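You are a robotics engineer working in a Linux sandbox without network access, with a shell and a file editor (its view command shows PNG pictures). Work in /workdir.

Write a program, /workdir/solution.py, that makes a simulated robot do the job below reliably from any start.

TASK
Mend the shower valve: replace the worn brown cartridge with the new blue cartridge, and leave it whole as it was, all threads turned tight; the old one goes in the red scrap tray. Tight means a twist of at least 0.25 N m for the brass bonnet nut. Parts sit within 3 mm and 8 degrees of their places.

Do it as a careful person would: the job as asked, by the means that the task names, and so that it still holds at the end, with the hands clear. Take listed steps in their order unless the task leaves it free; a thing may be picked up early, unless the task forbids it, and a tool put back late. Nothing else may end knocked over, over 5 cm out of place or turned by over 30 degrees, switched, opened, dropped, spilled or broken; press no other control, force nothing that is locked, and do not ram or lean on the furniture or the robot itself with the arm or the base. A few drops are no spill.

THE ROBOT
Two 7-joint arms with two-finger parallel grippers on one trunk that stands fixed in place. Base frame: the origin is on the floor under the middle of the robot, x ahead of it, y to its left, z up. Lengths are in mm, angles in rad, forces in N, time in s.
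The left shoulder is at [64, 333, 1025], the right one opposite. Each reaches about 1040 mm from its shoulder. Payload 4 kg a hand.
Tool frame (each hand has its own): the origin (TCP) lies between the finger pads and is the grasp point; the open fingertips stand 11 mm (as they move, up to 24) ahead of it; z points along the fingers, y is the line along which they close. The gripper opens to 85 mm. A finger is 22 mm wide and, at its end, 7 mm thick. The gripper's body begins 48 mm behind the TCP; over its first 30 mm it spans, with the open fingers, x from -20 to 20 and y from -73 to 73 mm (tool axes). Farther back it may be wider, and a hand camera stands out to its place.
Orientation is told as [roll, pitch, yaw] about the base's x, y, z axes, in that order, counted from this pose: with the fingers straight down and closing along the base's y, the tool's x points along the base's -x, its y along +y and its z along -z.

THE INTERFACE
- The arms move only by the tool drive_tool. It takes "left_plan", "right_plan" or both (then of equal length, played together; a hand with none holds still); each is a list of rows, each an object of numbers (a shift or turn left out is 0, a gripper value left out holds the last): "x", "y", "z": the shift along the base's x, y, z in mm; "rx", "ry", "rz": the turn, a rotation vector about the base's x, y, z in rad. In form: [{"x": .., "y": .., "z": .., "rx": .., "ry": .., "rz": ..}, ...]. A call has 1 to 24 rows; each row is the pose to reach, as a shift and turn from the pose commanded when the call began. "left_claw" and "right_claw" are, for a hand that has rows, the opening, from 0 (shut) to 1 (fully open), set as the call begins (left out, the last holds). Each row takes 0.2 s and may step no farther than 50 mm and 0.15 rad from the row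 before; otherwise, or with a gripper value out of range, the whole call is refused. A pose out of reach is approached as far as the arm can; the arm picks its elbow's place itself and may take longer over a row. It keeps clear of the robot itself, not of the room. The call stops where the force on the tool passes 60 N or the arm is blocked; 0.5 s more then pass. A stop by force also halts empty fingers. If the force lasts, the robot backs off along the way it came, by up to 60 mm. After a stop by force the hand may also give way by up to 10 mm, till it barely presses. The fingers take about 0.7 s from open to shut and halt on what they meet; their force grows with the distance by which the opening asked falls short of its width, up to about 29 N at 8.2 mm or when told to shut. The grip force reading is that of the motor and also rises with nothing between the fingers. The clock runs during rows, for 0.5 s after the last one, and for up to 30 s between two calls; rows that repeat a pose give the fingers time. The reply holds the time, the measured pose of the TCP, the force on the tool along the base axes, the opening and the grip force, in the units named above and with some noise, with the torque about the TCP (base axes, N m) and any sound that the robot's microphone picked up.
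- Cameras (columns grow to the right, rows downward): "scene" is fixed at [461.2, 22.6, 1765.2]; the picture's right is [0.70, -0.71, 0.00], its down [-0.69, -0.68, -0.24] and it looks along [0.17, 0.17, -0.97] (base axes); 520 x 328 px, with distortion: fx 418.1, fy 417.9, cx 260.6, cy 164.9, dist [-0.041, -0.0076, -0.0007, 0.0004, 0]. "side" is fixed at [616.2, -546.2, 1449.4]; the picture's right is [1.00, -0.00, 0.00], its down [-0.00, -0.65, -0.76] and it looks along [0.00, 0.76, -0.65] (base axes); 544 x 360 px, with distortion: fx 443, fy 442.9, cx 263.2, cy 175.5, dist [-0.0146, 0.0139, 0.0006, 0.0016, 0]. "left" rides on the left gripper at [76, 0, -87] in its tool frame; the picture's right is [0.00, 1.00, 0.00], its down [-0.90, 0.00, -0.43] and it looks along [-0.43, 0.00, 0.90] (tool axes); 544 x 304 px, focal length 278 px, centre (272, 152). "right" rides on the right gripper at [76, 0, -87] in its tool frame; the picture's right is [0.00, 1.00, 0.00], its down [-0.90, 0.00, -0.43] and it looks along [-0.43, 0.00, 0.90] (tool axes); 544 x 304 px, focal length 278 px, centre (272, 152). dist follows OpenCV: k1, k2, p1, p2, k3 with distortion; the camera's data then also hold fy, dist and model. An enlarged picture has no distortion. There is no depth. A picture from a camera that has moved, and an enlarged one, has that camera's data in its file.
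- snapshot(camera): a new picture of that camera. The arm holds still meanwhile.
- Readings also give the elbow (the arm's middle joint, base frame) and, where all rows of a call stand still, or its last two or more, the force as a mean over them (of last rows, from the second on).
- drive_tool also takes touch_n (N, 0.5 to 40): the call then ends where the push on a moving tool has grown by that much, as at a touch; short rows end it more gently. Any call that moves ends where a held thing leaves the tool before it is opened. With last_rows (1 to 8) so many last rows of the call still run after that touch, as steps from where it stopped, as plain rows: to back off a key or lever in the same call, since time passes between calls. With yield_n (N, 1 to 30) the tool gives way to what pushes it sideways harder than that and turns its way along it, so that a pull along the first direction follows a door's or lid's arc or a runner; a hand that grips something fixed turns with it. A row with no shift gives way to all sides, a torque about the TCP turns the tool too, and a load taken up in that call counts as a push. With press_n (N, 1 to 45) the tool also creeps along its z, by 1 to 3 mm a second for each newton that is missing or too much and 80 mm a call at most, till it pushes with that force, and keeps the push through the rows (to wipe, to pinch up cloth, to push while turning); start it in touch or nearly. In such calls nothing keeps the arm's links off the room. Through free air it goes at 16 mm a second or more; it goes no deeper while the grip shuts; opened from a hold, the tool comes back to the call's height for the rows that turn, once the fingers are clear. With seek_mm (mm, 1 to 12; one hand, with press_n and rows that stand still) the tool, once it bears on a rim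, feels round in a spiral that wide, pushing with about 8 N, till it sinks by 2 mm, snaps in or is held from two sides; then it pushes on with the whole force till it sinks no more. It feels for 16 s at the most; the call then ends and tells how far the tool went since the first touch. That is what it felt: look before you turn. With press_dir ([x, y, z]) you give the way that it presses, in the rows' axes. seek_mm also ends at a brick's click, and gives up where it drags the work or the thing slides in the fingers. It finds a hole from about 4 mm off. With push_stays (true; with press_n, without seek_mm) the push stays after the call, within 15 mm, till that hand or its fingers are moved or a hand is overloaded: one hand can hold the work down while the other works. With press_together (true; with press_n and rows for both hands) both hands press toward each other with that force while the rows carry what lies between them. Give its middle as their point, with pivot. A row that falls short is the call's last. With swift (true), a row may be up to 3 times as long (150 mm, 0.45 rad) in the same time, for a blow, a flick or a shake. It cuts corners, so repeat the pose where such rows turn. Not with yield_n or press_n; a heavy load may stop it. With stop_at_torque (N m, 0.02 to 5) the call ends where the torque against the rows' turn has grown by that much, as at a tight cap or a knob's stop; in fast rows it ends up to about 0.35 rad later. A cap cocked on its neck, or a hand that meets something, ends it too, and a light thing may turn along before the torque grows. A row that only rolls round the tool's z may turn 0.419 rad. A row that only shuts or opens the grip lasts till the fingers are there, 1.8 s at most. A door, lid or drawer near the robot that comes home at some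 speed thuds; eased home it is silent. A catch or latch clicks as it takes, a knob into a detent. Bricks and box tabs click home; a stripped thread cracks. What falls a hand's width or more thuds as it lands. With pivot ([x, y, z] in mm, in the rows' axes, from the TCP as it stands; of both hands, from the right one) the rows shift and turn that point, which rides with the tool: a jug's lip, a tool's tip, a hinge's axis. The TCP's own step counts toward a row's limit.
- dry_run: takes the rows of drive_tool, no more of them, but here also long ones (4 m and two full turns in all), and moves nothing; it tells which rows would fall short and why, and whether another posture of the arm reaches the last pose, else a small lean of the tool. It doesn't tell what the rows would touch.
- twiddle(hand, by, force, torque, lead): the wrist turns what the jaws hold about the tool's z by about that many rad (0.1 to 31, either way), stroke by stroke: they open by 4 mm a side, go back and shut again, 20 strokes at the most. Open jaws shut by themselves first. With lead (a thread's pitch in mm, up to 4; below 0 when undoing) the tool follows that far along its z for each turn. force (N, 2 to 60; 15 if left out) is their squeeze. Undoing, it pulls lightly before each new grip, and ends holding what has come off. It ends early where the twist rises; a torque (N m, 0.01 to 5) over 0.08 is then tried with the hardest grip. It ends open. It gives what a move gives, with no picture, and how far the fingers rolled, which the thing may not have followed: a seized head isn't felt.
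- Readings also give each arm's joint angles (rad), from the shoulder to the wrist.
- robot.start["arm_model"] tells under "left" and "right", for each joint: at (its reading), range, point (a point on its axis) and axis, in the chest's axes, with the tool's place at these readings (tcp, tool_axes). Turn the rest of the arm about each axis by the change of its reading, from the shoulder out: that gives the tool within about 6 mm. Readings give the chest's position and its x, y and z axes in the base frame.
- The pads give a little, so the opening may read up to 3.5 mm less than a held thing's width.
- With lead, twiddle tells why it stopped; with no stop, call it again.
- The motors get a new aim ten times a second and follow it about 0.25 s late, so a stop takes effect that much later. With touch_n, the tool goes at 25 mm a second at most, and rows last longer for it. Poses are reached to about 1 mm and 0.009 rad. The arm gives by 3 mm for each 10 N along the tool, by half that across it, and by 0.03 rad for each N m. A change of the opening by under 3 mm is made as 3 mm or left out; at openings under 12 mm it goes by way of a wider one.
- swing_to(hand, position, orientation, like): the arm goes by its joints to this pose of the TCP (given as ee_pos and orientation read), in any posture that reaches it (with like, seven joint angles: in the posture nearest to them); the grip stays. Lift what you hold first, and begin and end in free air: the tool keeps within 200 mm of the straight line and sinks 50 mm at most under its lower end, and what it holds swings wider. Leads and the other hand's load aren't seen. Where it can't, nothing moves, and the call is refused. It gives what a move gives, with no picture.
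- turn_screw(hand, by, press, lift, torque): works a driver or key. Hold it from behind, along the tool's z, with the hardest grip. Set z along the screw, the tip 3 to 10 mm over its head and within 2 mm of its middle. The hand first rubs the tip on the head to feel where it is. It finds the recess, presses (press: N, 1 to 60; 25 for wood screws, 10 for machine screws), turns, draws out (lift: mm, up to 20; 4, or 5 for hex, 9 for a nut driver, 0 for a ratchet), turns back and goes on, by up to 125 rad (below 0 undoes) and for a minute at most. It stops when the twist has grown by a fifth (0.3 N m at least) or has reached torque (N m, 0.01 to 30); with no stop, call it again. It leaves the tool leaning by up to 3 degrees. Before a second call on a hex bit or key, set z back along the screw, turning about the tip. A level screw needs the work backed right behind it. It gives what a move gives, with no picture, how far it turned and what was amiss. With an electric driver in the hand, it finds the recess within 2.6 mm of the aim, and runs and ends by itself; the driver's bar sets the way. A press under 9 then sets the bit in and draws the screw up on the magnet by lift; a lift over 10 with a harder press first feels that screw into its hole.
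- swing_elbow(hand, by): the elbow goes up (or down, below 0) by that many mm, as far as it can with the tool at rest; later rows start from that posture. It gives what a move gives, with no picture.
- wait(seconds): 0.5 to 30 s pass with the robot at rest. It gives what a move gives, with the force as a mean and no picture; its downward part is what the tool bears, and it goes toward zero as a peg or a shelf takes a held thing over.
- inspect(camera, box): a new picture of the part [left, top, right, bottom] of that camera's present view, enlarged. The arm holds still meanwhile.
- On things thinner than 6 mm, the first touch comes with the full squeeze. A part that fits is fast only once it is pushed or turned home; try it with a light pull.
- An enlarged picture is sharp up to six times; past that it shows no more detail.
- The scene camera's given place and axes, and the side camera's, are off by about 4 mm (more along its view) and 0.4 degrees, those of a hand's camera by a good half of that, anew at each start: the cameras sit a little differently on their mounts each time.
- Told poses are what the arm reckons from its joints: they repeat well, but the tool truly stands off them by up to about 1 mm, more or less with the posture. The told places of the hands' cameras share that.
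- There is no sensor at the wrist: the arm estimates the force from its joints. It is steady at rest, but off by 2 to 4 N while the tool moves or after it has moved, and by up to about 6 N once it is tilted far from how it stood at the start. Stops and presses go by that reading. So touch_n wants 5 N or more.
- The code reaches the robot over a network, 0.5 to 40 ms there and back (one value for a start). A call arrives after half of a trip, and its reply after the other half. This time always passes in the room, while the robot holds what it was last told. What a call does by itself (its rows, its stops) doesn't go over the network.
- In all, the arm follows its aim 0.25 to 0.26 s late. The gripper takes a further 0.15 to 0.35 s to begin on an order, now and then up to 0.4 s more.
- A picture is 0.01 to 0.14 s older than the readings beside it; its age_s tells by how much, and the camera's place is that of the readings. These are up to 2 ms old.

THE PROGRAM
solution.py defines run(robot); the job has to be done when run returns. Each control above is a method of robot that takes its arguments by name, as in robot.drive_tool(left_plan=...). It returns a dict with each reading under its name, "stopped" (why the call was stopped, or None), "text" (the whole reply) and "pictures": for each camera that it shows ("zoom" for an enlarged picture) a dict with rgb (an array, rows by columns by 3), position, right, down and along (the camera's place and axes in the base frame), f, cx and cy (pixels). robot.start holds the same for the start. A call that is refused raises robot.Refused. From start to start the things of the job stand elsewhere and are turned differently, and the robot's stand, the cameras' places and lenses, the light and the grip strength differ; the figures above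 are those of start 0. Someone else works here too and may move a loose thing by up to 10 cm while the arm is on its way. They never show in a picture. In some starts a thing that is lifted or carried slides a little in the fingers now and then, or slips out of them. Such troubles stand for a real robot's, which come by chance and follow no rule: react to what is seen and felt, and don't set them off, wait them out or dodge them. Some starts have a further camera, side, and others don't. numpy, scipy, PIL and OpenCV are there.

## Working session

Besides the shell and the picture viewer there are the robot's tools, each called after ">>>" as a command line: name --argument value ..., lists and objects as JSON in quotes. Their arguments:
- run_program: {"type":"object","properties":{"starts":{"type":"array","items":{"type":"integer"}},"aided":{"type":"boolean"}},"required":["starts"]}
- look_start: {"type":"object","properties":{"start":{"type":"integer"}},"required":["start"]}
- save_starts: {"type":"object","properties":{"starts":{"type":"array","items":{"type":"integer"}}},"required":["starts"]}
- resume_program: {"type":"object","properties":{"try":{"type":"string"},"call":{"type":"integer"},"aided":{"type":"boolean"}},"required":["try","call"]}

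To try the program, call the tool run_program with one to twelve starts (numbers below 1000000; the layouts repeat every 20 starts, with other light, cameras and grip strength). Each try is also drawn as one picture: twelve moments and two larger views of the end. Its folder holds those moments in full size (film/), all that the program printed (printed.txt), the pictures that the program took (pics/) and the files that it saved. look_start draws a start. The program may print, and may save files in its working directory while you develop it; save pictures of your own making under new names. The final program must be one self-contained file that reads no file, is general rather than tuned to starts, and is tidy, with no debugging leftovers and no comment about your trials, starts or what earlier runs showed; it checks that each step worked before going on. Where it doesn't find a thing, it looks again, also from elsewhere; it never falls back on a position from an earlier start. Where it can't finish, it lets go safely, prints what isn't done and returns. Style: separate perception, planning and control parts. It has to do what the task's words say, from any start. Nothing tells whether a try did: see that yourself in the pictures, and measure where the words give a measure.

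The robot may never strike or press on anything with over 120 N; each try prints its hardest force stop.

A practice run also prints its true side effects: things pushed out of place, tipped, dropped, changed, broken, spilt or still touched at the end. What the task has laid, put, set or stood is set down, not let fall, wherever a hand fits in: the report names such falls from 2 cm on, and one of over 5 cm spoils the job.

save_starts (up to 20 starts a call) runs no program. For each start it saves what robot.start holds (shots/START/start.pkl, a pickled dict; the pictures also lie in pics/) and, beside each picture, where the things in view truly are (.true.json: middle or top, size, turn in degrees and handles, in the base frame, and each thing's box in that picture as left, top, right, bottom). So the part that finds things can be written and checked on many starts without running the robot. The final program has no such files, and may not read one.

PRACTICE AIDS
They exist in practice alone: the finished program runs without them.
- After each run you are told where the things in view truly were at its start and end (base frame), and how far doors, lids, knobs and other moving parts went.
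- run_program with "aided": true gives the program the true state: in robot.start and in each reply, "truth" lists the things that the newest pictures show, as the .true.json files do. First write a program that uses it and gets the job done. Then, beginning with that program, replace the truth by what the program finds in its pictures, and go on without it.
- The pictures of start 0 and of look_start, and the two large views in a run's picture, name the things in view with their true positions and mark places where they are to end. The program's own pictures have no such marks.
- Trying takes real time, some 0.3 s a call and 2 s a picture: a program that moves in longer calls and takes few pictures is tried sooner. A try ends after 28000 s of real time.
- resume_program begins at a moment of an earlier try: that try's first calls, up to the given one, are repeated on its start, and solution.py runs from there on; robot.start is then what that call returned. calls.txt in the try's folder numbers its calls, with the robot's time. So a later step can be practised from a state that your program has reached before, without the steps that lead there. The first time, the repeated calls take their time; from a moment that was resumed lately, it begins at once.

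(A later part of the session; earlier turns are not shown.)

```bash
cd /workdir; cat src/a_*.py src/b_*.py src/c_*.py
```

```text
"""Replaces the cartridge of a shower valve with the robot's left arm.

The file runs from the general to the particular: geometry, the parts, perception, planning,
control and the job. Lengths are in mm, angles in rad, and a pose is a 4 x 4 matrix.
"""
import contextlib
import functools
import itertools
import re
from collections import namedtuple

import cv2
import numpy as np
from scipy import ndimage
from scipy.spatial.transform import Rotation

# ======================================================================================
# Geometry
# ======================================================================================

X, Y, Z = np.eye(3)


def unit(vectors):
    return vectors / (np.linalg.norm(vectors, axis=-1, keepdims=True) + 1e-12)


def wrap(angle, period=2 * np.pi):
    return (angle + period / 2) % period - period / 2


def pose_of(axes=np.eye(3), place=(0, 0, 0)):
    pose = np.eye(4)
    pose[:3, :3], pose[:3, 3] = axes, place
    return pose


def shift(vector):
    return pose_of(place=vector)


def turn(vector, about=np.zeros(3)):
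    """The turn by a rotation vector about a point."""
    axes = Rotation.from_rotvec(vector).as_matrix()
    return pose_of(axes, about - axes @ about)


def upright(place, yaw=0.0):
    return shift(place) @ turn(Z * yaw)


def inverse(pose):
    return pose_of(pose[:3, :3].T, -pose[:3, :3].T @ pose[:3, 3])


def apply(pose, points):
    return np.asarray(points, float) @ pose[:3, :3].T + pose[:3, 3]


def turn_between(first, second):
    """The rotation vector that takes the axes of the first pose to those of the second."""
    return Rotation.from_matrix(second[:3, :3] @ first[:3, :3].T).as_rotvec()


def dot(first, second):
    return (first * second).sum(-1)


def angle_between(first, second):
    return np.arccos(np.clip(dot(unit(first), unit(second)), -1, 1))


def angle_about(axis, first, second):
    return np.arctan2(dot(axis, np.cross(first, second)), dot(first, second))


def yaw_of(pose):
    return np.arctan2(pose[1, 0], pose[0, 0])


def tilt_of(pose):
    return angle_between(pose[..., :3, 2], Z)


def between(start, end, share):
    place = start[:3, 3] + share * (end[:3, 3] - start[:3, 3])
    return pose_of(turn(share * turn_between(start, end))[:3, :3] @ start[:3, :3], place)


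def steps(limit, step):
    """From -limit to limit."""
    return np.arange(-round(limit / step), round(limit / step) + 1) * step


def round_about(count):
    return wrap(np.arange(count) * 2 * np.pi / count)


def grid(*ranges):
    return np.stack(np.meshgrid(*ranges, indexing="ij"), -1).reshape(-1, len(ranges))


def circle(centre, radius, spacing):
    """Points of a level circle, and their tangents."""
    angles = np.linspace(0, 2 * np.pi, max(12, int(2 * np.pi * radius / spacing)), endpoint=False)
    outward = np.stack([np.cos(angles), np.sin(angles), 0 * angles], -1)
    return np.asarray(centre) + radius * outward, np.cross(Z, outward)


def segment(start, end, spacing):
    """Points of a straight line, and their tangents."""
    start, end = np.asarray(start, float), np.asarray(end, float)
    count = max(2, int(np.linalg.norm(end - start) / spacing))
    shares = (np.arange(count)[:, None] + 0.5) / count
    return start + shares * (end - start), np.tile(unit(end - start), (count, 1))


class Shape:
    """A body turned about z, with boxes (ranges of x, y and z) added to it.

    Each corner of the outline is a radius, a height, and whether it shows as an edge. Marks are
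    level circles (centre, radius) that can be seen on the body.
    """

    CELL = 0.25

    def __init__(self, outline=(), boxes=(), marks=(), spacing=2.0):
        self.outline = np.array(outline, float).reshape(-1, 3)[:, :2]
        self.boxes = np.array(boxes, float).reshape(-1, 3, 2)
        self.spacing = spacing
        lines = [circle(Z * height, radius, spacing) for radius, height, sharp in outline if sharp]
        lines += [circle(centre, radius, spacing) for centre, radius in marks]
        for box in self.boxes:
            pairs = itertools.combinations(itertools.product(*box), 2)
            lines += [segment(a, b, spacing) for a, b in pairs if np.count_nonzero(np.subtract(a, b)) == 1]
        self.points, self.tangents = (np.concatenate(part) for part in zip(*lines))
        self.middle = (self.points.min(0) + self.points.max(0)) / 2
        self.radius = np.linalg.norm(self.points - self.middle, axis=1).max()
        if len(self.outline):
            self._section = self._draw_section()

    def _draw_section(self):
        """Signed distances to the outline, on a raster that begins 40 mm below the foot."""
        cells = (self.outline + [0, 40]) / self.CELL
        inside = np.zeros((cells.max(0) + 160).astype(int)[::-1], np.uint8)
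        cv2.fillPoly(inside, [np.round(cells * 8).astype(np.int32)], 1, shift=3)
        outer, inner = (cv2.distanceTransform(side, cv2.DIST_L2, 5) for side in (1 - inside, inside))
        return (outer - inner) * self.CELL

    def pieces(self):
        """Sets of points on the surface, each of a convex piece of the body."""
        pieces, spacing = [], self.spacing
        for (r0, z0), (r1, z1) in zip(self.outline, np.roll(self.outline, -1, 0)):
            line = np.linspace((r0, z0), (r1, z1), 2 + int(np.hypot(r1 - r0, z1 - z0) / spacing))
            pieces.append(np.concatenate([circle(Z * height, radius, spacing)[0] for radius, height in line]))
        for box in self.boxes:
            points = grid(*(np.linspace(low, high, 2 + int((high - low) / spacing)) for low, high in box))
            pieces.append(points[np.isclose(points[..., None], box).any((1, 2))])
        return pieces

    def cloud(self):
        return np.concatenate(self.pieces)

    def distance(self, points):
        """Signed distance from the surface: below 0 inside."""
        nearest = np.full(points.shape[:-1], 40.0)
        if len(self.outline):
            rows = np.round((points[..., 2] + 40) / self.CELL).astype(int)
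            columns = np.round(np.hypot(points[..., 0], points[..., 1]) / self.CELL).astype(int)
            last_row, last_column = np.array(self._section.shape) - 1
            nearest = self._section[np.clip(rows, 0, last_row), np.minimum(columns, last_column)]
        for box in self.boxes:
            nearest = np.minimum(nearest, np.maximum(box[:, 0] - points, points - box[:, 1]).max(-1))
        return nearest

    def edges(self, eye):
        """Points and tangents of the rims, corners and contours, hidden or not, seen from a point."""
        lines = [(self.points, self.tangents)]
        bearing, reach = np.arctan2(eye[1], eye[0]), np.hypot(eye[0], eye[1])
        for (r0, z0), (r1, z1) in zip(self.outline, self.outline[1:]):
            if z1 - z0 > 4 and abs(r1 - r0) < 1 and reach > r0:
                for angle in bearing + np.arccos(r0 / reach) * np.array([1, -1]):
                    outward = np.array([np.cos(angle), np.sin(angle), 0])
                    lines.append(segment(r0 * outward + z0 * Z, r1 * outward + z1 * Z, self.spacing))
        return (np.concatenate(part) for part in zip(*lines))
from a_geometry import *  # dev
# ======================================================================================
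# The parts and the hand. A part's frame lies in the middle of its foot, x towards lever or key.
# ======================================================================================

HANDLE_SHAPE = Shape(
    [(0, 0, 0), (16, 0, 1), (15.6, 27.9, 1), (13.9, 30, 1), (0, 30, 0)],
    boxes=[(15, 74, -6.3, 6.3, 18.5, 25.8)],
    marks=[((0, 5.2, 30.1), 3.1), ((0, -5.2, 30.1), 3.1)])
PLATE_SHAPE = Shape([(25.3, 0, 1), (65, 0, 1), (65, 2.5, 1), (28, 7, 0), (28, 19.7, 1), (25.3, 19.7, 1)],
                    spacing=3)
SLEEVE_SHAPE = Shape([(22, 0, 1), (28.9, 0, 1), (28.9, 4.2, 1), (24.7, 4.2, 0), (24.7, 41, 1), (23.4, 44.7, 1),
                      (20, 46, 0), (9.3, 46, 1), (9.3, 41.3, 1), (22, 41.3, 0)])
NUT_SHAPE = Shape([(17, 0, 1), (20.8, 0, 1), (20.8, 27, 1), (19.8, 28, 1), (9.3, 28, 1), (9.3, 24.3, 1),
                   (17, 24.3, 0)])
CARTRIDGE_OUTLINE = [(0, 0, 0), (12.1, 0, 1), (12.1, 48, 1), (8.5, 48, 0), (8.5, 57.7, 1), (0, 57.7, 0)]
STEM_BOX, KEY_BOX = (-4.3, 4.3, -4.3, 4.3, 57.7, 86), (11.5, 15.6, -3, 3, 26, 46)
KEY_SHAPE = Shape(boxes=[KEY_BOX], spacing=0.7)
OLD_SHAPE = Shape(CARTRIDGE_OUTLINE, [STEM_BOX, KEY_BOX], spacing=1.5)
NEW_SHAPE = Shape(CARTRIDGE_OUTLINE, [STEM_BOX, KEY_BOX], spacing=1.5,
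                  marks=[((0, 0, height), 12.3) for height in (6.7, 8.5, 17.7, 19.5)])
BODY_SHAPE = Shape([(0, -20, 0), (29, -20, 0), (29, 0.2, 1), (16.4, 0.2, 0), (16.4, 16.8, 1), (15, 17.3, 1),
                    (12.6, 17.3, 1), (12.6, -16, 0), (0, -16, 0)])
STAND_SHAPE = Shape(boxes=[(-71, 71, -88, 88, -70, -40), (-13, 13, -111, 111, -70, -62), (-11, 11, -87, 87, -40, -7),
                           (-57, 40, -11, 11, -40, -7)], spacing=3)
TRAY_SHAPE = Shape(boxes=[(-60, 60, -50, 50, 0, 4), (-62, -56, -52, 52, 0, 28), (56, 62, -52, 52, 0, 28),
                          (-62, 62, -52, -46, 0, 28), (-62, 62, 46, 52, 0, 28)], spacing=3)
WRIST_SHAPE = Shape(boxes=[(-36, 36, -36, 36, -145, -85), (-52, -30, -15, 15, -118, -82), (30, 96, -15, 15, -125, -83),
                           (-42, 70, -44, 44, -165, -130), (-43, 43, -43, 43, -350, -165)], spacing=12)

VALVE_HEIGHT = 70  # of the flange, where the valve's frame lies, above the table
TRAY_FLOOR = 4
THREAD_PITCH, THREAD_LENGTH = 1.5, 6.4
FULL_OPENING = 85
RIGHTING_TILT = 0.9

# A way to hold a part: round this centre, closing along one of these axes, the fingertips past
# the centre by one of these depths.
Hold = namedtuple("Hold", "centre axes width depths cost")


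def across(count):
    return [turn(Z * angle)[:3, 1] for angle in round_about(count)]


class Part:
    """A loose part. Seat and entry are heights of its foot in the valve's frame: when it is home,
    and where it first meets what guides it there."""

    def __init__(self, name, shape, colour, seat, entry, holds, is_round=False, push=0, least_score=0.5):
        self.name, self.shape, self.colour, self.seat, self.entry = name, shape, colour, seat, entry
        self.holds, self.is_round, self.push, self.least_score = holds, is_round, push, least_score
        self.is_keyed = shape in (OLD_SHAPE, NEW_SHAPE)
        self.pose = None

    @property
    def middle(self):
        return apply(self.pose, self.shape.middle)

    def solid(self):
        """Points of the part with its hollows filled."""
        return np.concatenate([self.shape.cloud[::5] * (share, share, 1) for share in np.linspace(0, 1, 6)])

    def laid(self, attitude, place):
        """Its pose, so turned, with its middle over this place and its lowest point at that height."""
        lowest = apply(attitude, self.shape.points)[:, 2].min()
        return shift(place - np.r_[apply(attitude, self.shape.middle)[:2], lowest]) @ attitude

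    def settled(self, pose):
        """The pose that it takes when let go: upright, unless it leans too far."""
        points = apply(pose, self.shape.points)
        righting = turn(unit(np.cross(pose[:3, 2], Z)) * tilt_of(pose), points[points[:, 2].argmin()])
        return righting @ pose if tilt_of(pose) < RIGHTING_TILT else pose

    def attitudes(self):
        """The ways in which it may lie on the table, upright first."""
        on_side = turn(Y * np.pi / 2)
        if self.is_keyed:
            return [np.eye(4)] + [on_side @ turn(Z * spin) for spin in (np.pi / 2, np.pi, -np.pi / 2)]
        if self.is_round:
            return [np.eye(4), turn(Y * np.pi), on_side]
        return [np.eye(4), turn(X * np.pi)] + [turn(Y * 0.13) @ turn(X * side * np.pi / 2) for side in (1, -1)]

    def leanings(self):
        """Attitudes from which it settles upright when it is let go."""
        if self.is_keyed:
            return []
        if self.is_round:
            return [turn(Y * 0.4)]
        sideways = [turn(apply(turn(Z * bearing), -Y) * tilt) for bearing, tilt in ((0.8, 0.6), (1.57, 0.45))]
        mirror = np.diag([1, -1, 1, 1])
        return [turn(-Y * 0.55), turn(-Y * 0.85)] + sideways + [mirror @ leaning @ mirror for leaning in sideways]


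def make_parts():
    cartridge_holds = [Hold((0, 0, 70), across(4), 8.6, (10, 7, 4), 0)]
    cartridge_holds += [Hold((0, 0, height), across(24), 24.2, (8, 3), 2) for height in (13, 34)]
    return [
        Part("handle", HANDLE_SHAPE, "pale", 47.7, 70,
             [Hold((0, 0, 15), [Y, -Y], 32, (11, 6), 0), Hold((0, 0, 15), across(12), 32, (11, 6), 0.6),
              Hold((0, 0, 15), [Z, -Z], 30, (8, 3), 1)]
             + [Hold((x, 0, 22.2), [side, -side], width, (10, 3, -2, -8), 1 + x / 60)
                for x in (32, 48, 62) for side, width in ((Y, 12.6), (Z, 7.3))]),
        Part("trim plate", PLATE_SHAPE, "pale", 4, 46, [Hold((0, 0, 15), across(12), 56, (5.5, 3), 0)], is_round=True),
        Part("sleeve", SLEEVE_SHAPE, "pale", 0, 36,
             [Hold((0, 0, 26), across(12), 49.4, (12, 6, 1), 0), Hold((0, 0, 2), across(12), 57.8, (10, 5), 1.5),
              Hold((0, 0, 23), [Z, -Z], 46, (3, -8), 1.5)], is_round=True),
        Part("bonnet nut", NUT_SHAPE, "brass", 8, 17.5,
             [Hold((0, 0, 15), across(12), 41.6, (10, 5, 1), 0), Hold((0, 0, 14), [Z, -Z], 28, (3, -8), 1.5)],
             is_round=True),
        Part("old cartridge", OLD_SHAPE, "pale", -16, 17.3, cartridge_holds, least_score=0.38),
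        Part("new cartridge", NEW_SHAPE, "blue", -16, 17.3, cartridge_holds, push=40, least_score=0.45)]


def fingertips_ahead(opening):
    return 24.3 - 13.3 * (opening / FULL_OPENING) ** 2


@functools.lru_cache(maxsize=None)
def finger_shape(opening):
    """Both fingers with their links, in the tool frame."""
    tip, half = fingertips_ahead(opening), opening / 2
    finger = [(11.5, half, half + 9, tip - 8, tip), (11.5, half, half + 16, tip - 38, tip - 8),
              (18, half, half + 33, tip - 62, tip - 35), (20, 0, 53 + half / 2, -105, -48)]
    boxes = [(-x, x, *sorted((side * y0, side * y1)), z0, z1) for x, y0, y1, z0, z1 in finger for side in (1, -1)]
    return Shape(boxes=boxes, spacing=6)


@functools.lru_cache(maxsize=None)
def hand_cloud(opening):
    return np.concatenate([finger_shape(opening).cloud, WRIST_SHAPE.cloud])
from b_parts import *  # dev
# ======================================================================================
# Perception: pictures, and fitting the edges of a shape to them
# ======================================================================================

RAY_STEPS = np.r_[np.arange(1.0, 12), np.arange(12, 130, 3.0)]


def camera_pose(picture):
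    axes = np.column_stack([picture[key] for key in ("right", "down", "along")])
    return pose_of(Rotation.from_matrix(axes).as_matrix(), picture["position"])


class View:
    """A picture, its camera, and the screens (shape, pose) that may hide things in it."""

    def __init__(self, picture, mount_error=np.eye(4), screens=()):
        self.told = camera_pose(picture)
        self.pose = self.told @ mount_error
        self.focus, self.centre = picture["f"], np.array([picture["cx"], picture["cy"]])
        self.screens = list(screens)
        self.rgb = np.asarray(picture["rgb"], np.float32)
        self.size = np.array(self.rgb.shape[1::-1])
        self.tone = np.log(self.rgb + 0.2 * self.rgb.mean())
        self._fields, self._tones = {}, {}

    @property
    def eye(self):
        return self.pose[:3, 3]

    def project(self, points, pose=None):
        local = apply(inverse(self.pose if pose is None else pose), points)
        return self.centre + self.focus * local[..., :2] / np.maximum(local[..., 2:], 1.0)

    def point_at(self, pixel, height):
        """The point at this height that a pixel shows."""
        ray = self.pose[:3, :3] @ np.r_[(pixel - self.centre) / self.focus, 1]
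        return self.eye + ray * (height - self.eye[2]) / ray[2]

    def holds(self, pixels, border=2):
        return np.all((pixels >= border) & (pixels < self.size - 1 - border), -1)

    def read(self, image, points):
        """What an image of this view, at any scale, holds where the points show; 0 beyond it."""
        pixels = self.project(points)
        cells = (np.clip(pixels, 0, self.size - 1) + 0.5) * image.shape[1::-1] / self.size
        return image[cells[..., 1].astype(int), cells[..., 0].astype(int)] * self.holds(pixels, 0)

    def scale_at(self, point):
        """Pixels per mm."""
        return self.focus / max((point - self.eye) @ self.pose[:3, 2], 30.0)

    def silhouette(self, things, grow=0):
        mask = np.zeros(self.size[::-1], np.uint8)
        for shape, pose in things:
            for piece in shape.pieces:
                cv2.fillConvexPoly(mask, cv2.convexHull(np.round(self.project(apply(pose, piece))).astype(np.int32)), 1)
        return cv2.dilate(mask, np.ones((2 * grow + 1,) * 2, np.uint8)) > 0

    def hidden(self, points, screens):
        rays = points[:, None] + unit(self.eye - points)[:, None] * RAY_STEPS[:, None]
        hidden = np.zeros(len(points), bool)
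        for shape, pose in screens:
            local = apply(inverse(pose), rays[~hidden])
            if np.any(np.linalg.norm(local[:, ::4] - shape.middle, axis=-1) < shape.radius + 6):
                hidden[~hidden] = shape.distance(local).min(1) < -0.4
        return hidden

    def outline(self, shape, pose, screened=True, every=1):
        """The visible edge points of a shape, in its own frame, with their normals in the picture."""
        points, tangents = (part[::every] for part in shape.edges(apply(inverse(pose), self.eye)))
        pixels = self.project(apply(pose, points))
        along = self.project(apply(pose, points + 0.1 * tangents)) - pixels
        seen = self.holds(pixels) | (not screened)
        seen[seen] = ~self.hidden(apply(pose, points[seen]), [(shape, pose)] + (self.screens if screened else []))
        return points[seen], unit(along[seen])[:, ::-1] * [1, -1]

    def field(self, blur):
        """How clear an edge is at each place, as a complex number at twice its normal's angle.
        The more it is blurred, the smaller the image."""
        blur = 2 ** (round(2 * np.log2(max(blur, 0.7))) / 2)
        if blur not in self._fields:
            tone = cv2.GaussianBlur(self.tone, (0, 0), max(0.4 * blur, 0.6))
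            gx, gy = cv2.Sobel(tone, -1, 1, 0), cv2.Sobel(tone, -1, 0, 1)
            tensor = np.dstack([term.sum(2) for term in (gx * gx - gy * gy, 2 * gx * gy, gx * gx + gy * gy)])
            tensor = cv2.GaussianBlur(tensor, (0, 0), 0.7 * blur)
            field = tensor[..., :2] / (tensor[..., 2:] + 4 * np.median(tensor[..., 2]) + 1e-6)
            field = cv2.resize(field, tuple(int(n / max(0.6 * blur, 1)) for n in self.size))
            self._fields[blur] = field[..., 0] + 1j * field[..., 1]
        return self._fields[blur]

    def agreement(self, shape, pose, blur):
        """For each visible edge point of a shape, from -1 to 1: how well the picture shows it."""
        points, normals = self.outline(shape, pose)
        field = self.field(blur * self.scale_at(apply(pose, shape.middle)))
        return (self.read(field, apply(pose, points)) * (normals @ [1, -1j]) ** 2).real

    def response(self, shape, pose, shifts, blur, screened):
        """The sum of the agreements, roughly, for each shift of the shape; and their number."""
        points, normals = self.outline(shape, pose, screened, every=max(1, round(blur)))
        middle = apply(pose, shape.middle)
        field = self.field(blur * self.scale_at(middle))
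        cells = (self.project(apply(pose, points)) - self.project(middle)) * field.shape[1] / self.size[0]
        half = int(min(np.abs(cells).max(initial=0), max(field.shape))) + 1
        columns, rows = np.clip(np.round(cells).astype(int) + half, 0, 2 * half).T
        stamp = np.zeros((2 * half + 1,) * 2, np.complex64)
        np.add.at(stamp, (rows, columns), (normals @ [1, 1j]) ** 2)
        sums = sum(cv2.filter2D(part(field).copy(), -1, part(stamp).copy(), borderType=cv2.BORDER_CONSTANT)
                   for part in (np.real, np.imag))
        return self.read(sums, middle + shifts), len(points)

    def nearest_edges(self, pixels, normals, reach):
        """The edge that best suits each pixel within reach along its normal, and how clear it is."""
        step = max(round(reach / 10, 1), 0.4)
        offsets = np.arange(-12, 13) * step
        if step not in self._tones:
            self._tones[step] = cv2.GaussianBlur(self.tone, (0, 0), max(step, 0.7))
        lines = pixels[:, None] + offsets[:, None] * normals[:, None]
        aside = (normals[:, ::-1] * [1, -1])[:, None] * max(2 * step, 1.5)
        profile = sum(cv2.remap(self._tones[step], (lines + side * aside).astype(np.float32), None, cv2.INTER_LINEAR,
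                                borderMode=cv2.BORDER_REPLICATE) for side in (-1, 0, 1))
        slope = np.linalg.norm(profile[:, 2:] - profile[:, :-2], axis=2)
        before, here, after = slope[:, :-2], slope[:, 1:-1], slope[:, 2:]
        clarity = here ** 2 / (here ** 2 + 4 * np.median(here) ** 2 + 1e-9)
        merit = clarity * np.exp(-2 * (offsets[2:-2] / reach) ** 2) * ((here >= before) & (here > after))
        best = np.arange(len(pixels)), merit.argmax(1)
        offset = 0.5 * (before - after)[best] / np.minimum((before - 2 * here + after)[best], -1e-9)
        found = offsets[2:-2][best[1]] + step * np.clip(offset, -0.5, 0.5)
        return pixels + found[:, None] * normals, clarity[best] * (merit[best] > 0)


def motion(amounts, about=np.zeros(3)):
    """A shift (three amounts) and a turn about a point (three more)."""
    return shift(amounts[:3]) @ turn(amounts[3:], about)


def freedom_along(pose, sizes):
    """Shifts along and turns about the axes of a pose, of these expected sizes, as rows."""
    rows = np.kron(np.eye(2), pose[:3, :3].T) * np.array(sizes)[:, None]
    return rows[np.array(sizes) > 0]


def match_edges(view, shape, pose, reach):
    """Pairs the shape's edges with the picture's. Gives a function of the shape's and the camera's
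    pose that tells the misses in mm, and the pairs' weights."""
    points, normals = view.outline(shape, pose)
    if len(points) < 8:
        return (lambda *poses: np.zeros(0)), np.zeros(0)
    scale = view.scale_at(apply(pose, shape.middle))
    targets, weights = view.nearest_edges(view.project(apply(pose, points)), normals, max(reach * scale, 1.5))

    def misses(shape_pose, eye_pose=None):
        return ((view.project(apply(shape_pose, points), eye_pose) - targets) * normals).sum(1) / scale
    return misses, weights


def robust_solve(misses, weights, amounts, spread):
    """Gauss-Newton with Cauchy weights. The amounts are in units of their expected size."""
    miss, ones = misses(amounts), np.eye(len(amounts))
    slopes = np.stack([misses(amounts + 1e-3 * axis) - miss for axis in ones], 1) / 1e-3
    for _ in range(4):
        weighted = slopes.T * weights / (spread ** 2 + miss ** 2) / 8
        step = np.linalg.solve(weighted @ slopes + ones, weighted @ miss + amounts)
        amounts, miss = amounts - step, miss - slopes @ step
    return amounts


def refine(views, shape, pose, freedom, reach=2.0):
    """The pose that best fits the pictures. Each row of freedom is a motion that it may make."""
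    middle, amounts = apply(pose, shape.middle), np.zeros(len(freedom))

    def moved(by):
        return motion(by @ freedom, middle) @ pose

    for within in np.geomspace(reach, 0.6, 5):
        parts, weights = zip(*(match_edges(view, shape, moved(amounts), within) for view in views))
        amounts = robust_solve(lambda by: np.concatenate([part(moved(by)) for part in parts]),
                               np.concatenate(weights), amounts, within / 3)
    return moved(amounts)


def rate(views, shape, pose, blur=0.4):
    """The mean agreement of the shape's visible edges with the pictures."""
    agreements = np.concatenate([view.agreement(shape, pose, blur) for view in views])
    return agreements.sum() / max(len(agreements), 0.2 * len(shape.points))


def search(views, shape, poses, shifts, blur, keep, screened=False):
    """Tries each pose at each shift and gives the most promising ones that differ."""
    found = []
    for pose in poses:
        sums, counts = zip(*(view.response(shape, pose, shifts, blur, screened) for view in views))
        scores = sum(sums) / (sum(counts) + 10)
        found.append((scores.max(), shift(shifts[scores.argmax()]) @ pose))
    kept, probes = [], shape.middle + shape.radius * np.eye(3)
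    for _, pose in sorted(found, key=lambda entry: -entry[0]):
        if all(np.abs(apply(pose, probes) - apply(other, probes)).max() > blur for other in kept):
            kept.append(pose)
        if len(kept) == keep:
            break
    return kept


def best_fit(views, shape, poses, freedom, reach=2.0):
    """Refines each pose and gives the best score with its pose."""
    fits = [refine(views, shape, pose, freedom, reach) for pose in poses]
    return max(((rate(views, shape, fit), fit) for fit in fits), key=lambda entry: entry[0])


def calibrate(views, things):
    """Fits the error of the camera's mount along with things (shape, pose, freedom) that it saw
    from several sides. Gives that error and the things' poses."""
    sizes = np.array([3, 3, 3, 0.005, 0.005, 0.005])
    bounds = np.cumsum([6] + [len(freedom) for _, _, freedom in things])
    screens = [view.screens for view in views]

    def unpack(by):
        own, *others = np.split(by, bounds[:-1])
        return motion(own * sizes), [motion(amounts @ freedom, apply(pose, shape.middle)) @ pose
                                     for amounts, (shape, pose, freedom) in zip(others, things)]

    def misses(by):
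        error, poses = unpack(by)
        return np.concatenate([part(poses[index], view.told @ error) for view, index, part, _ in pairs])

    amounts = np.zeros(bounds[-1])
    for reach in np.geomspace(9, 0.6, 12):
        error, poses = unpack(amounts)
        pairs = []
        for view, own_screens in zip(views, screens):
            view.pose = view.told @ error
            for index, (shape, _, _) in enumerate(things):
                view.screens = own_screens + [(other[0], pose) for other, pose in zip(things, poses) if other[0] is not shape]
                pairs.append((view, index, *match_edges(view, shape, poses[index], reach)))
        amounts = robust_solve(misses, np.concatenate([pair[3] for pair in pairs]), amounts, reach / 3)
    return unpack(amounts)
```

```bash
cd /workdir; cat src/d_*.py src/f_*.py
```

```text
from c_perception import *  # dev
# ======================================================================================
# Perception: the valve, the table, and where the parts are
# ======================================================================================


def locate_valve(views, guess):
    """The score and the place of the valve's flange, found by the trim plate's rims."""
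    poses = [upright(guess + Z * height) for height in steps(150, 12)]
    found = search(views, PLATE_SHAPE, poses, grid(steps(280, 3), steps(380, 3), [0]), blur=3, keep=4)
    score, plate = best_fit(views, PLATE_SHAPE, found, freedom_along(np.eye(4), (4, 4, 10, 0, 0, 0)), reach=5)
    return score, plate[:3, 3] - 4 * Z


def lever_yaw(view, foot):
    poses = [upright(foot, yaw) for yaw in round_about(72)]
    return yaw_of(search([view], HANDLE_SHAPE, poses, grid(steps(12, 1), steps(12, 1), [0]), blur=1.5, keep=1)[0])


def turned_to_key(views, part, pose):
    """The pose, turned by the quarter turns that put the key where the pictures show it."""
    def evidence(option):
        total = 0
        for view in views:
            screens, view.screens = view.screens, view.screens + [(part.shape, option)]
            total += (view.agreement(KEY_SHAPE, option, 0.35) - 0.15).sum()
            view.screens = screens
        return total
    return max((pose @ turn(Z * angle) for angle in round_about(4)), key=evidence)


def fit_freely(views, part, poses, reach):
    score, pose = best_fit(views, part.shape, poses, freedom_along(np.eye(4), (4, 4, 4, 0.1, 0.1, 0.1)), reach)
    if part.is_keyed:
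        pose = turned_to_key(views, part, pose)
    return best_fit(views, part.shape, [pose], freedom_along(np.eye(4), (2, 2, 2, 0.03, 0.03, 0.05)), 1.5)


def fit_near(views, part, guess):
    """The score and the pose of a part that lies about as guessed."""
    middle = apply(guess, part.shape.middle)
    poses = [turn(Z * yaw, middle) @ guess for yaw in ([0] if part.is_round else steps(0.3, 0.1))]
    shifts = grid(steps(12, 1), steps(12, 1), np.arange(-6, 30, 1.5))
    return fit_freely(views, part, [guess] + search(views, part.shape, poses, shifts, 1.2, 2, screened=True), 2.5)


def fit_slid(view, part):
    """The score and the pose of a part that may have been slid a little since it was last seen."""
    poses = [turn(Z * yaw, part.middle) @ part.pose for yaw in ([0] if part.is_round else steps(0.3, 0.1))]
    found = search([view], part.shape, poses, grid(steps(20, 1), steps(20, 1), [0]), 1.2, 2, screened=True)
    return best_fit([view], part.shape, [part.pose] + found, freedom_along(np.eye(4), (3, 3, 0, 0, 0, 0.05)))


def fit_held(view, part, tool, held, reach):
    """The score and the pose in the tool frame of a part between the pads, whose middle lies so far
    ahead of the TCP. One picture hardly tells its distance, so it is first taken to have slid only
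    up or down and to have swung about the pads."""
    pose, pad, closing = tool @ held, apply(tool, reach * Z), tool[:3, 1]
    down, lever = unit(closing[2] * closing - Z), apply(pose, part.shape.middle) - pad
    poses = [turn(closing * swing, pad) @ shift(down * slide) @ pose
             for slide in range(-7, 22, 7) for swing in steps(0.4, 0.08)]
    found = search([view], part.shape, poses, steps(4, 0.5)[:, None] * down, 1.0, 3, screened=True)
    turns = tool[:3, :3].T * np.array([[0.01], [0.04], [0.02]])
    freedom = np.block([[np.array([4 * down, 0.4 * closing]), np.zeros((2, 3))], [np.cross(turns, lever), turns]])
    score, pose = best_fit([view], part.shape, [pose] + found, freedom)
    found = search([view], part.shape, poses, grid(steps(8, 1), [0], steps(4, 1)) @ tool[:3, :3].T, 1.0, 3, True)
    free_score, free_pose = best_fit([view], part.shape, found, freedom_along(tool, (3, 1, 4, 0.05, 0.1, 0.05)))
    if free_score > score + 0.15:
        score, pose = free_score, free_pose
    return score, inverse(tool) @ pose


def fit_lying(views, part, place):
    """The score and the pose of a part that lies on the table near this place."""
    poses = [part.laid(turn(Z * yaw) @ attitude, place) for attitude in part.attitudes()
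             for yaw in round_about(1 if part.is_round and abs(attitude[2, 2]) > 0.9 else 36)]
    return fit_freely(views, part, search(views, part.shape, poses, grid(steps(60, 2), steps(60, 2), [0, 4]), 2, 8), 4)


def fit_tumbled(views, part, place):
    """The score and the pose of a part that leans in any way near this place."""
    spins = round_about(1 if part.is_round or part.is_keyed else 18)
    attitudes = [turn(Z * yaw) @ turn(Y * tilt) @ turn(Z * spin) for tilt in np.linspace(0, np.pi, 11)
                 for yaw in round_about(1 + int(19 * np.sin(tilt))) for spin in spins]
    poses = [shift(place - apply(attitude, part.shape.middle)) @ attitude for attitude in attitudes]
    shifts = grid(steps(45, 3), steps(45, 3), steps(40, 4))
    return fit_freely(views, part, search(views, part.shape, poses, shifts, 3, 16), 6)


def disc(radius):
    return cv2.getStructuringElement(cv2.MORPH_ELLIPSE, (2 * round(radius) + 1,) * 2)


class Bench:
    """What is known of the table and the things on it, as poses and as maps with x along the rows."""

    CELL = 3.0
    WALL = 700

    def __init__(self, valve, parts):
        self.valve, self.parts, self.tray = valve, parts, None
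        xs, ys = valve[0, 3] + steps(360, self.CELL), valve[1, 3] + steps(510, self.CELL)
        self.places = grid(xs, ys).reshape(len(xs), len(ys), 2)
        self.wood, self.table, self.ground = None, None, None

    @property
    def level(self):
        return self.valve[2, 3] - VALVE_HEIGHT

    def seat_of(self, part):
        return self.valve @ shift(Z * part.seat)

    def is_on_axis(self, pose):
        return np.hypot(*(pose - self.valve)[:2, 3]) < 6 and tilt_of(pose) < 0.25

    def things(self, without=None):
        loose = [(part.shape, part.pose) for part in self.parts if part is not without and part.pose is not None]
        tray = [] if self.tray is None else [(TRAY_SHAPE, self.tray)]
        return [(STAND_SHAPE, self.valve), (BODY_SHAPE, self.valve)] + tray + loose

    def points(self, heights):
        return np.dstack([self.places, np.broadcast_to(heights, self.places.shape[:2])])

    def cells(self, points):
        cells = ((points[..., :2] - self.places[0, 0]) / self.CELL + 0.5).astype(int)
        return tuple(np.clip(cells[..., axis], 0, self.places.shape[axis] - 1) for axis in (0, 1))

    def colours(self, view):
        """Masks of the picture by colour, told from that of the wood round the valve."""
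        tone = np.log(cv2.GaussianBlur(view.rgb, (0, 0), 1.0) + 2)
        hues = [tone[..., 0] - tone[..., 1], tone[..., 1] - tone[..., 2]]
        if self.wood is None:
            ring = circle(np.r_[self.valve[:2, 3], self.level], 140, 4)[0]
            self.wood = [np.median(view.read(hue, ring[view.holds(view.project(ring))])) for hue in hues]
        red, yellow = (hue - wood for hue, wood in zip(hues, self.wood))
        masks = dict(pale=red + yellow < -0.27, blue=red + yellow < -1.2, red=(red > 0.45) & (red - yellow > 0.6),
                     brass=(yellow > 0.25) & (yellow - red > 0.33))
        masks["wood"] = ~np.any(list(masks.values()), 0)
        masks["any"] = ~view.silhouette(view.screens, 2)
        return {name: mask & masks["any"] for name, mask in masks.items()}

    def find_tray(self, views):
        """Matches the tray's outline to what is red. Gives whether it was found."""
        points, redness = self.points(self.level + 18), 0
        for view in views:
            colours = self.colours(view)
            redness += view.read(2.0 * colours["red"] - colours["any"], points) / len(views)
        offsets, found = grid(steps(96, self.CELL), steps(96, self.CELL), [0]), []
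        for yaw in round_about(48)[:24]:
            outside = (np.abs(apply(turn(-Z * yaw), offsets))[:, :2] - (62, 52)).max(1).reshape(65, 65)
            scores = cv2.filter2D(redness, -1, ((outside < 0) - 0.5 * ((outside > 0) & (outside < 15))) / (outside < 0).sum())
            best = np.unravel_index(scores.argmax(), scores.shape)
            found.append((scores[best], upright(np.r_[self.places[best], self.level], yaw)))
        score, tray = max(found, key=lambda entry: entry[0])
        if score > 0.4:
            self.tray = tray
        return score > 0.4

    def map_table(self, views):
        """Finds the table's top, and gives a cautious height to all that is not known: to strange
        things on it, to what may rise behind it and to walls beside it."""
        points, clear = self.points(self.level), False
        for view in views:
            colours = self.colours(view)
            clear |= view.read(colours["wood"] | (view.silhouette(self.things(), 5) & colours["any"]), points)
        labels, _ = ndimage.label(cv2.morphologyEx(clear.astype(np.uint8), cv2.MORPH_CLOSE, disc(2)))
        top = labels == labels[self.cells(self.valve[:3, 3])]
        self.table = ndimage.binary_fill_holes(top)
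        beyond = ndimage.distance_transform_edt(~self.table) * self.CELL
        heights = np.where(top, 0, np.where(self.table, 90, np.minimum(30 + 1.2 * beyond, 240)))
        front = np.argmax(self.table.mean(1) > 0.2)
        sides = np.flatnonzero(self.table.mean(0) > 0.1)[[0, -1]]
        heights[:front + 8][~self.table[:front + 8]] = 0
        heights[:, :max(sides[0] - 4, 0)] = heights[:, sides[1] + 5:] = self.WALL
        self.ground = self.level + heights

    def heights(self, without=None, widen=3):
        """The map of heights, with each thing wider by so much."""
        heights = self.ground.astype(np.float32)
        for shape, pose in self.things(without):
            points = apply(pose, shape.cloud)
            np.maximum.at(heights, self.cells(points), points[:, 2])
        return cv2.dilate(heights, disc(widen / self.CELL))

    def clearance(self, heights, cloud, poses):
        """For each pose, how far a cloud of points so posed stays above a map of heights."""
        gaps = []
        for batch in np.array_split(np.asarray(poses, np.float32), 1 + len(poses) // 100):
            points = cloud.astype(np.float32) @ batch[:, :3, :3].transpose(0, 2, 1) + batch[:, None, :3, 3]
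            gaps.append((points[..., 2] - heights[self.cells(points)]).min(1))
        return np.concatenate(gaps)

    def leads(self, part, views, earlier_views, count=4):
        """Places where a part may lie: where its colour shows and no known thing explains it, and
        where the table looks other than it did."""
        surface = self.heights(part)
        points = self.points(np.where(self.ground > self.level, self.level, surface) + 15)
        alike = [(other.shape, other.pose) for other in self.parts
                 if other is not part and other.pose is not None and other.colour == part.colour]
        alike += [(BODY_SHAPE, self.valve)] if part.colour == "brass" else []
        inland = cv2.erode(self.table.astype(np.uint8), disc(2))
        interest = np.zeros(inland.shape)
        for view, earlier in zip(views, earlier_views):
            colours = self.colours(view)
            interest += view.read(colours[part.colour] & ~view.silhouette(alike, 3), points) * inland
            now, before = (np.dstack([one.read(cv2.GaussianBlur(one.tone[..., channel], (0, 0), 1.5), points)
                                      for channel in range(3)]) for one in (view, earlier))
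            seen = view.read(colours["any"], points) & earlier.read(self.colours(earlier)["any"], points)
            interest += np.clip(5 * np.abs(now - before).max(2) - 0.4, 0, 0.6) * seen
        interest = cv2.GaussianBlur(interest * cv2.dilate(inland, disc(15)), (0, 0), 10 / self.CELL)
        leads = []
        while len(leads) < count and interest.max() > 0.1:
            leads.append(points[np.unravel_index(interest.argmax(), interest.shape)])
            interest[np.linalg.norm(self.places - leads[-1][:2], axis=2) < 45] = 0
        return leads
from e_plan import *  # dev
# ======================================================================================
# Control: the arm and its camera
# ======================================================================================


class Mishap(Exception):
    """A step went wrong, and may be tried again."""


class Slip(Mishap):
    """The part left the fingers."""


class Unfinished(Exception):
    """The job cannot go on."""


class Arm:
    ROWS_PER_CALL = 20

    def __init__(self, robot, hand):
        self.robot, self.hand, self.reply = robot, hand, robot.start
        self.bias = np.zeros(3)

    def read(self, name):
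        return np.array(self.reply[f"{self.hand}_{name}"], float)

    @property
    def reading(self):
        axes = Rotation.from_euler("xyz", self.read("orientation")).as_matrix() @ np.diag([-1, 1, -1])
        return pose_of(axes, self.read("ee_pos"))

    @property
    def pose(self):
        return shift(self.bias) @ self.reading

    @property
    def opening(self):
        return float(self.read("grip_width"))

    def call(self, control, **arguments):
        """Runs a control and gives why it stopped, if it did."""
        self.reply = getattr(self.robot, control)(**arguments)
        stopped = self.reply["stopped"]
        if stopped and "left the tool" in stopped:
            raise Slip("the part slipped out of the fingers")
        return stopped

    def drive(self, rows, opening=None, **options):
        """Rows are shifts and turns, six numbers each, from the pose last commanded."""
        options[f"{self.hand}_plan"] = [dict(zip(("x", "y", "z", "rx", "ry", "rz"), map(float, row))) for row in rows]
        if opening is not None:
            options[f"{self.hand}_claw"] = opening / FULL_OPENING
        return self.call("drive_tool", **options)

    def follow(self, poses, pace=40, **options):
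        """Goes through the poses at so many mm a row at most, and comes to rest."""
        path = [self.pose]
        for pose in poses:
            last = path[-1]
            length = max(np.linalg.norm((pose - last)[:3, 3]) / pace, np.linalg.norm(turn_between(last, pose)) / 0.125)
            count = int(np.ceil(length - 0.05))
            path += [between(last, pose, (index + 1) / count) for index in range(count)]
        path = path[1:] + [poses[-1]]
        for first in range(0, len(path), self.ROWS_PER_CALL):
            base = self.pose
            if first and not self.is_at(path[first - 1]):
                return "it fell short"
            rows = [np.r_[(pose - base)[:3, 3], turn_between(base, pose)] for pose in path[first:][:self.ROWS_PER_CALL]]
            stopped = self.drive(rows, **options)
            if stopped:
                return stopped
        return None

    def is_at(self, pose):
        return np.linalg.norm((pose - self.pose)[:3, 3]) < 8 and np.linalg.norm(turn_between(pose, self.pose)) < 0.04

    def fly(self, poses, pace=40, **options):
        """Follows poses through free air."""
        stopped = self.follow(poses, pace, **options)
        if stopped or not self.is_at(poses[-1]):
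            raise Mishap(f"the hand did not get through ({stopped or 'it fell short'})")

    def nudge(self, vector, pace=5, **options):
        """Shifts the commanded pose, so that a load on the tool stays as it is."""
        return self.follow([shift(vector) @ self.pose], pace, **options)

    def roll(self, angle, rise=0.0, **options):
        """Turns the tool, pointing down, about the vertical."""
        shares = np.linspace(0, 1, 2 + int(abs(angle) / 0.3))[1:]
        return self.drive([np.r_[share * rise * Z, share * angle * Z] for share in shares], **options)

    def set_opening(self, opening):
        self.drive([np.zeros(6)], opening)

    def swing(self, like):
        """Takes the posture nearest to these joint angles, for the same tool pose."""
        try:
            self.call("swing_to", hand=self.hand, position=self.read("ee_pos").tolist(),
                      orientation=self.read("orientation").tolist(), like=like.tolist())
        except self.robot.Refused:
            print("The arm keeps its posture.")


class Camera:
    """The camera on an arm's hand."""

    def __init__(self, arm):
        self.arm, self.first = arm, arm.robot.start["pictures"][arm.hand]
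        self.mount, self.error, self.records = None, np.eye(4), []
        self.register(self.first)

    def register(self, picture):
        """Fits the told mount, and the bias of the arm's readings, to all pictures so far."""
        self.records.append((self.arm.reading, camera_pose(picture)))
        tools, eyes = map(np.array, zip(*self.records))
        rows = [np.hstack([tool[:3, :3], np.eye(3)]) for tool in tools] + [0.2 * np.eye(6)[3:]]
        place, self.arm.bias = np.split(
            np.linalg.lstsq(np.vstack(rows), np.r_[(eyes - tools)[:, :3, 3].ravel(), 0, 0, 0], rcond=None)[0], 2)
        axes = Rotation.from_matrix(tools[:, :3, :3].transpose(0, 2, 1) @ eyes[:, :3, :3]).mean()
        self.mount = pose_of(axes.as_matrix(), place)

    def tool_of(self, view):
        return view.told @ inverse(self.mount)

    def view_of(self, picture, screens):
        self.register(picture)
        view = View(picture, self.error, screens)
        view.screens.append((finger_shape(round(self.arm.opening) + 1), self.tool_of(view)))
        return view

    def wide(self, screens=()):
        return self.view_of(self.arm.robot.snapshot(camera=self.arm.hand)["pictures"][self.arm.hand], screens)

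    def close(self, point, radius, screens=()):
        """An enlarged view of what lies within a radius of a point."""
        local = apply(inverse(self.arm.pose @ self.mount @ self.error), point)
        size, scale = np.array(self.first["rgb"].shape[1::-1]), self.first["f"] / max(local[2], 30)
        half = size / 2 * np.clip(2 * radius * scale / size[1], 1 / 6, 1)
        centre = np.clip((self.first["cx"], self.first["cy"]) + local[:2] * scale, half, size - half)
        box = np.r_[centre - half, centre + half].astype(int).tolist()
        return self.view_of(self.arm.robot.inspect(camera=self.arm.hand, box=box)["pictures"]["zoom"], screens)
```

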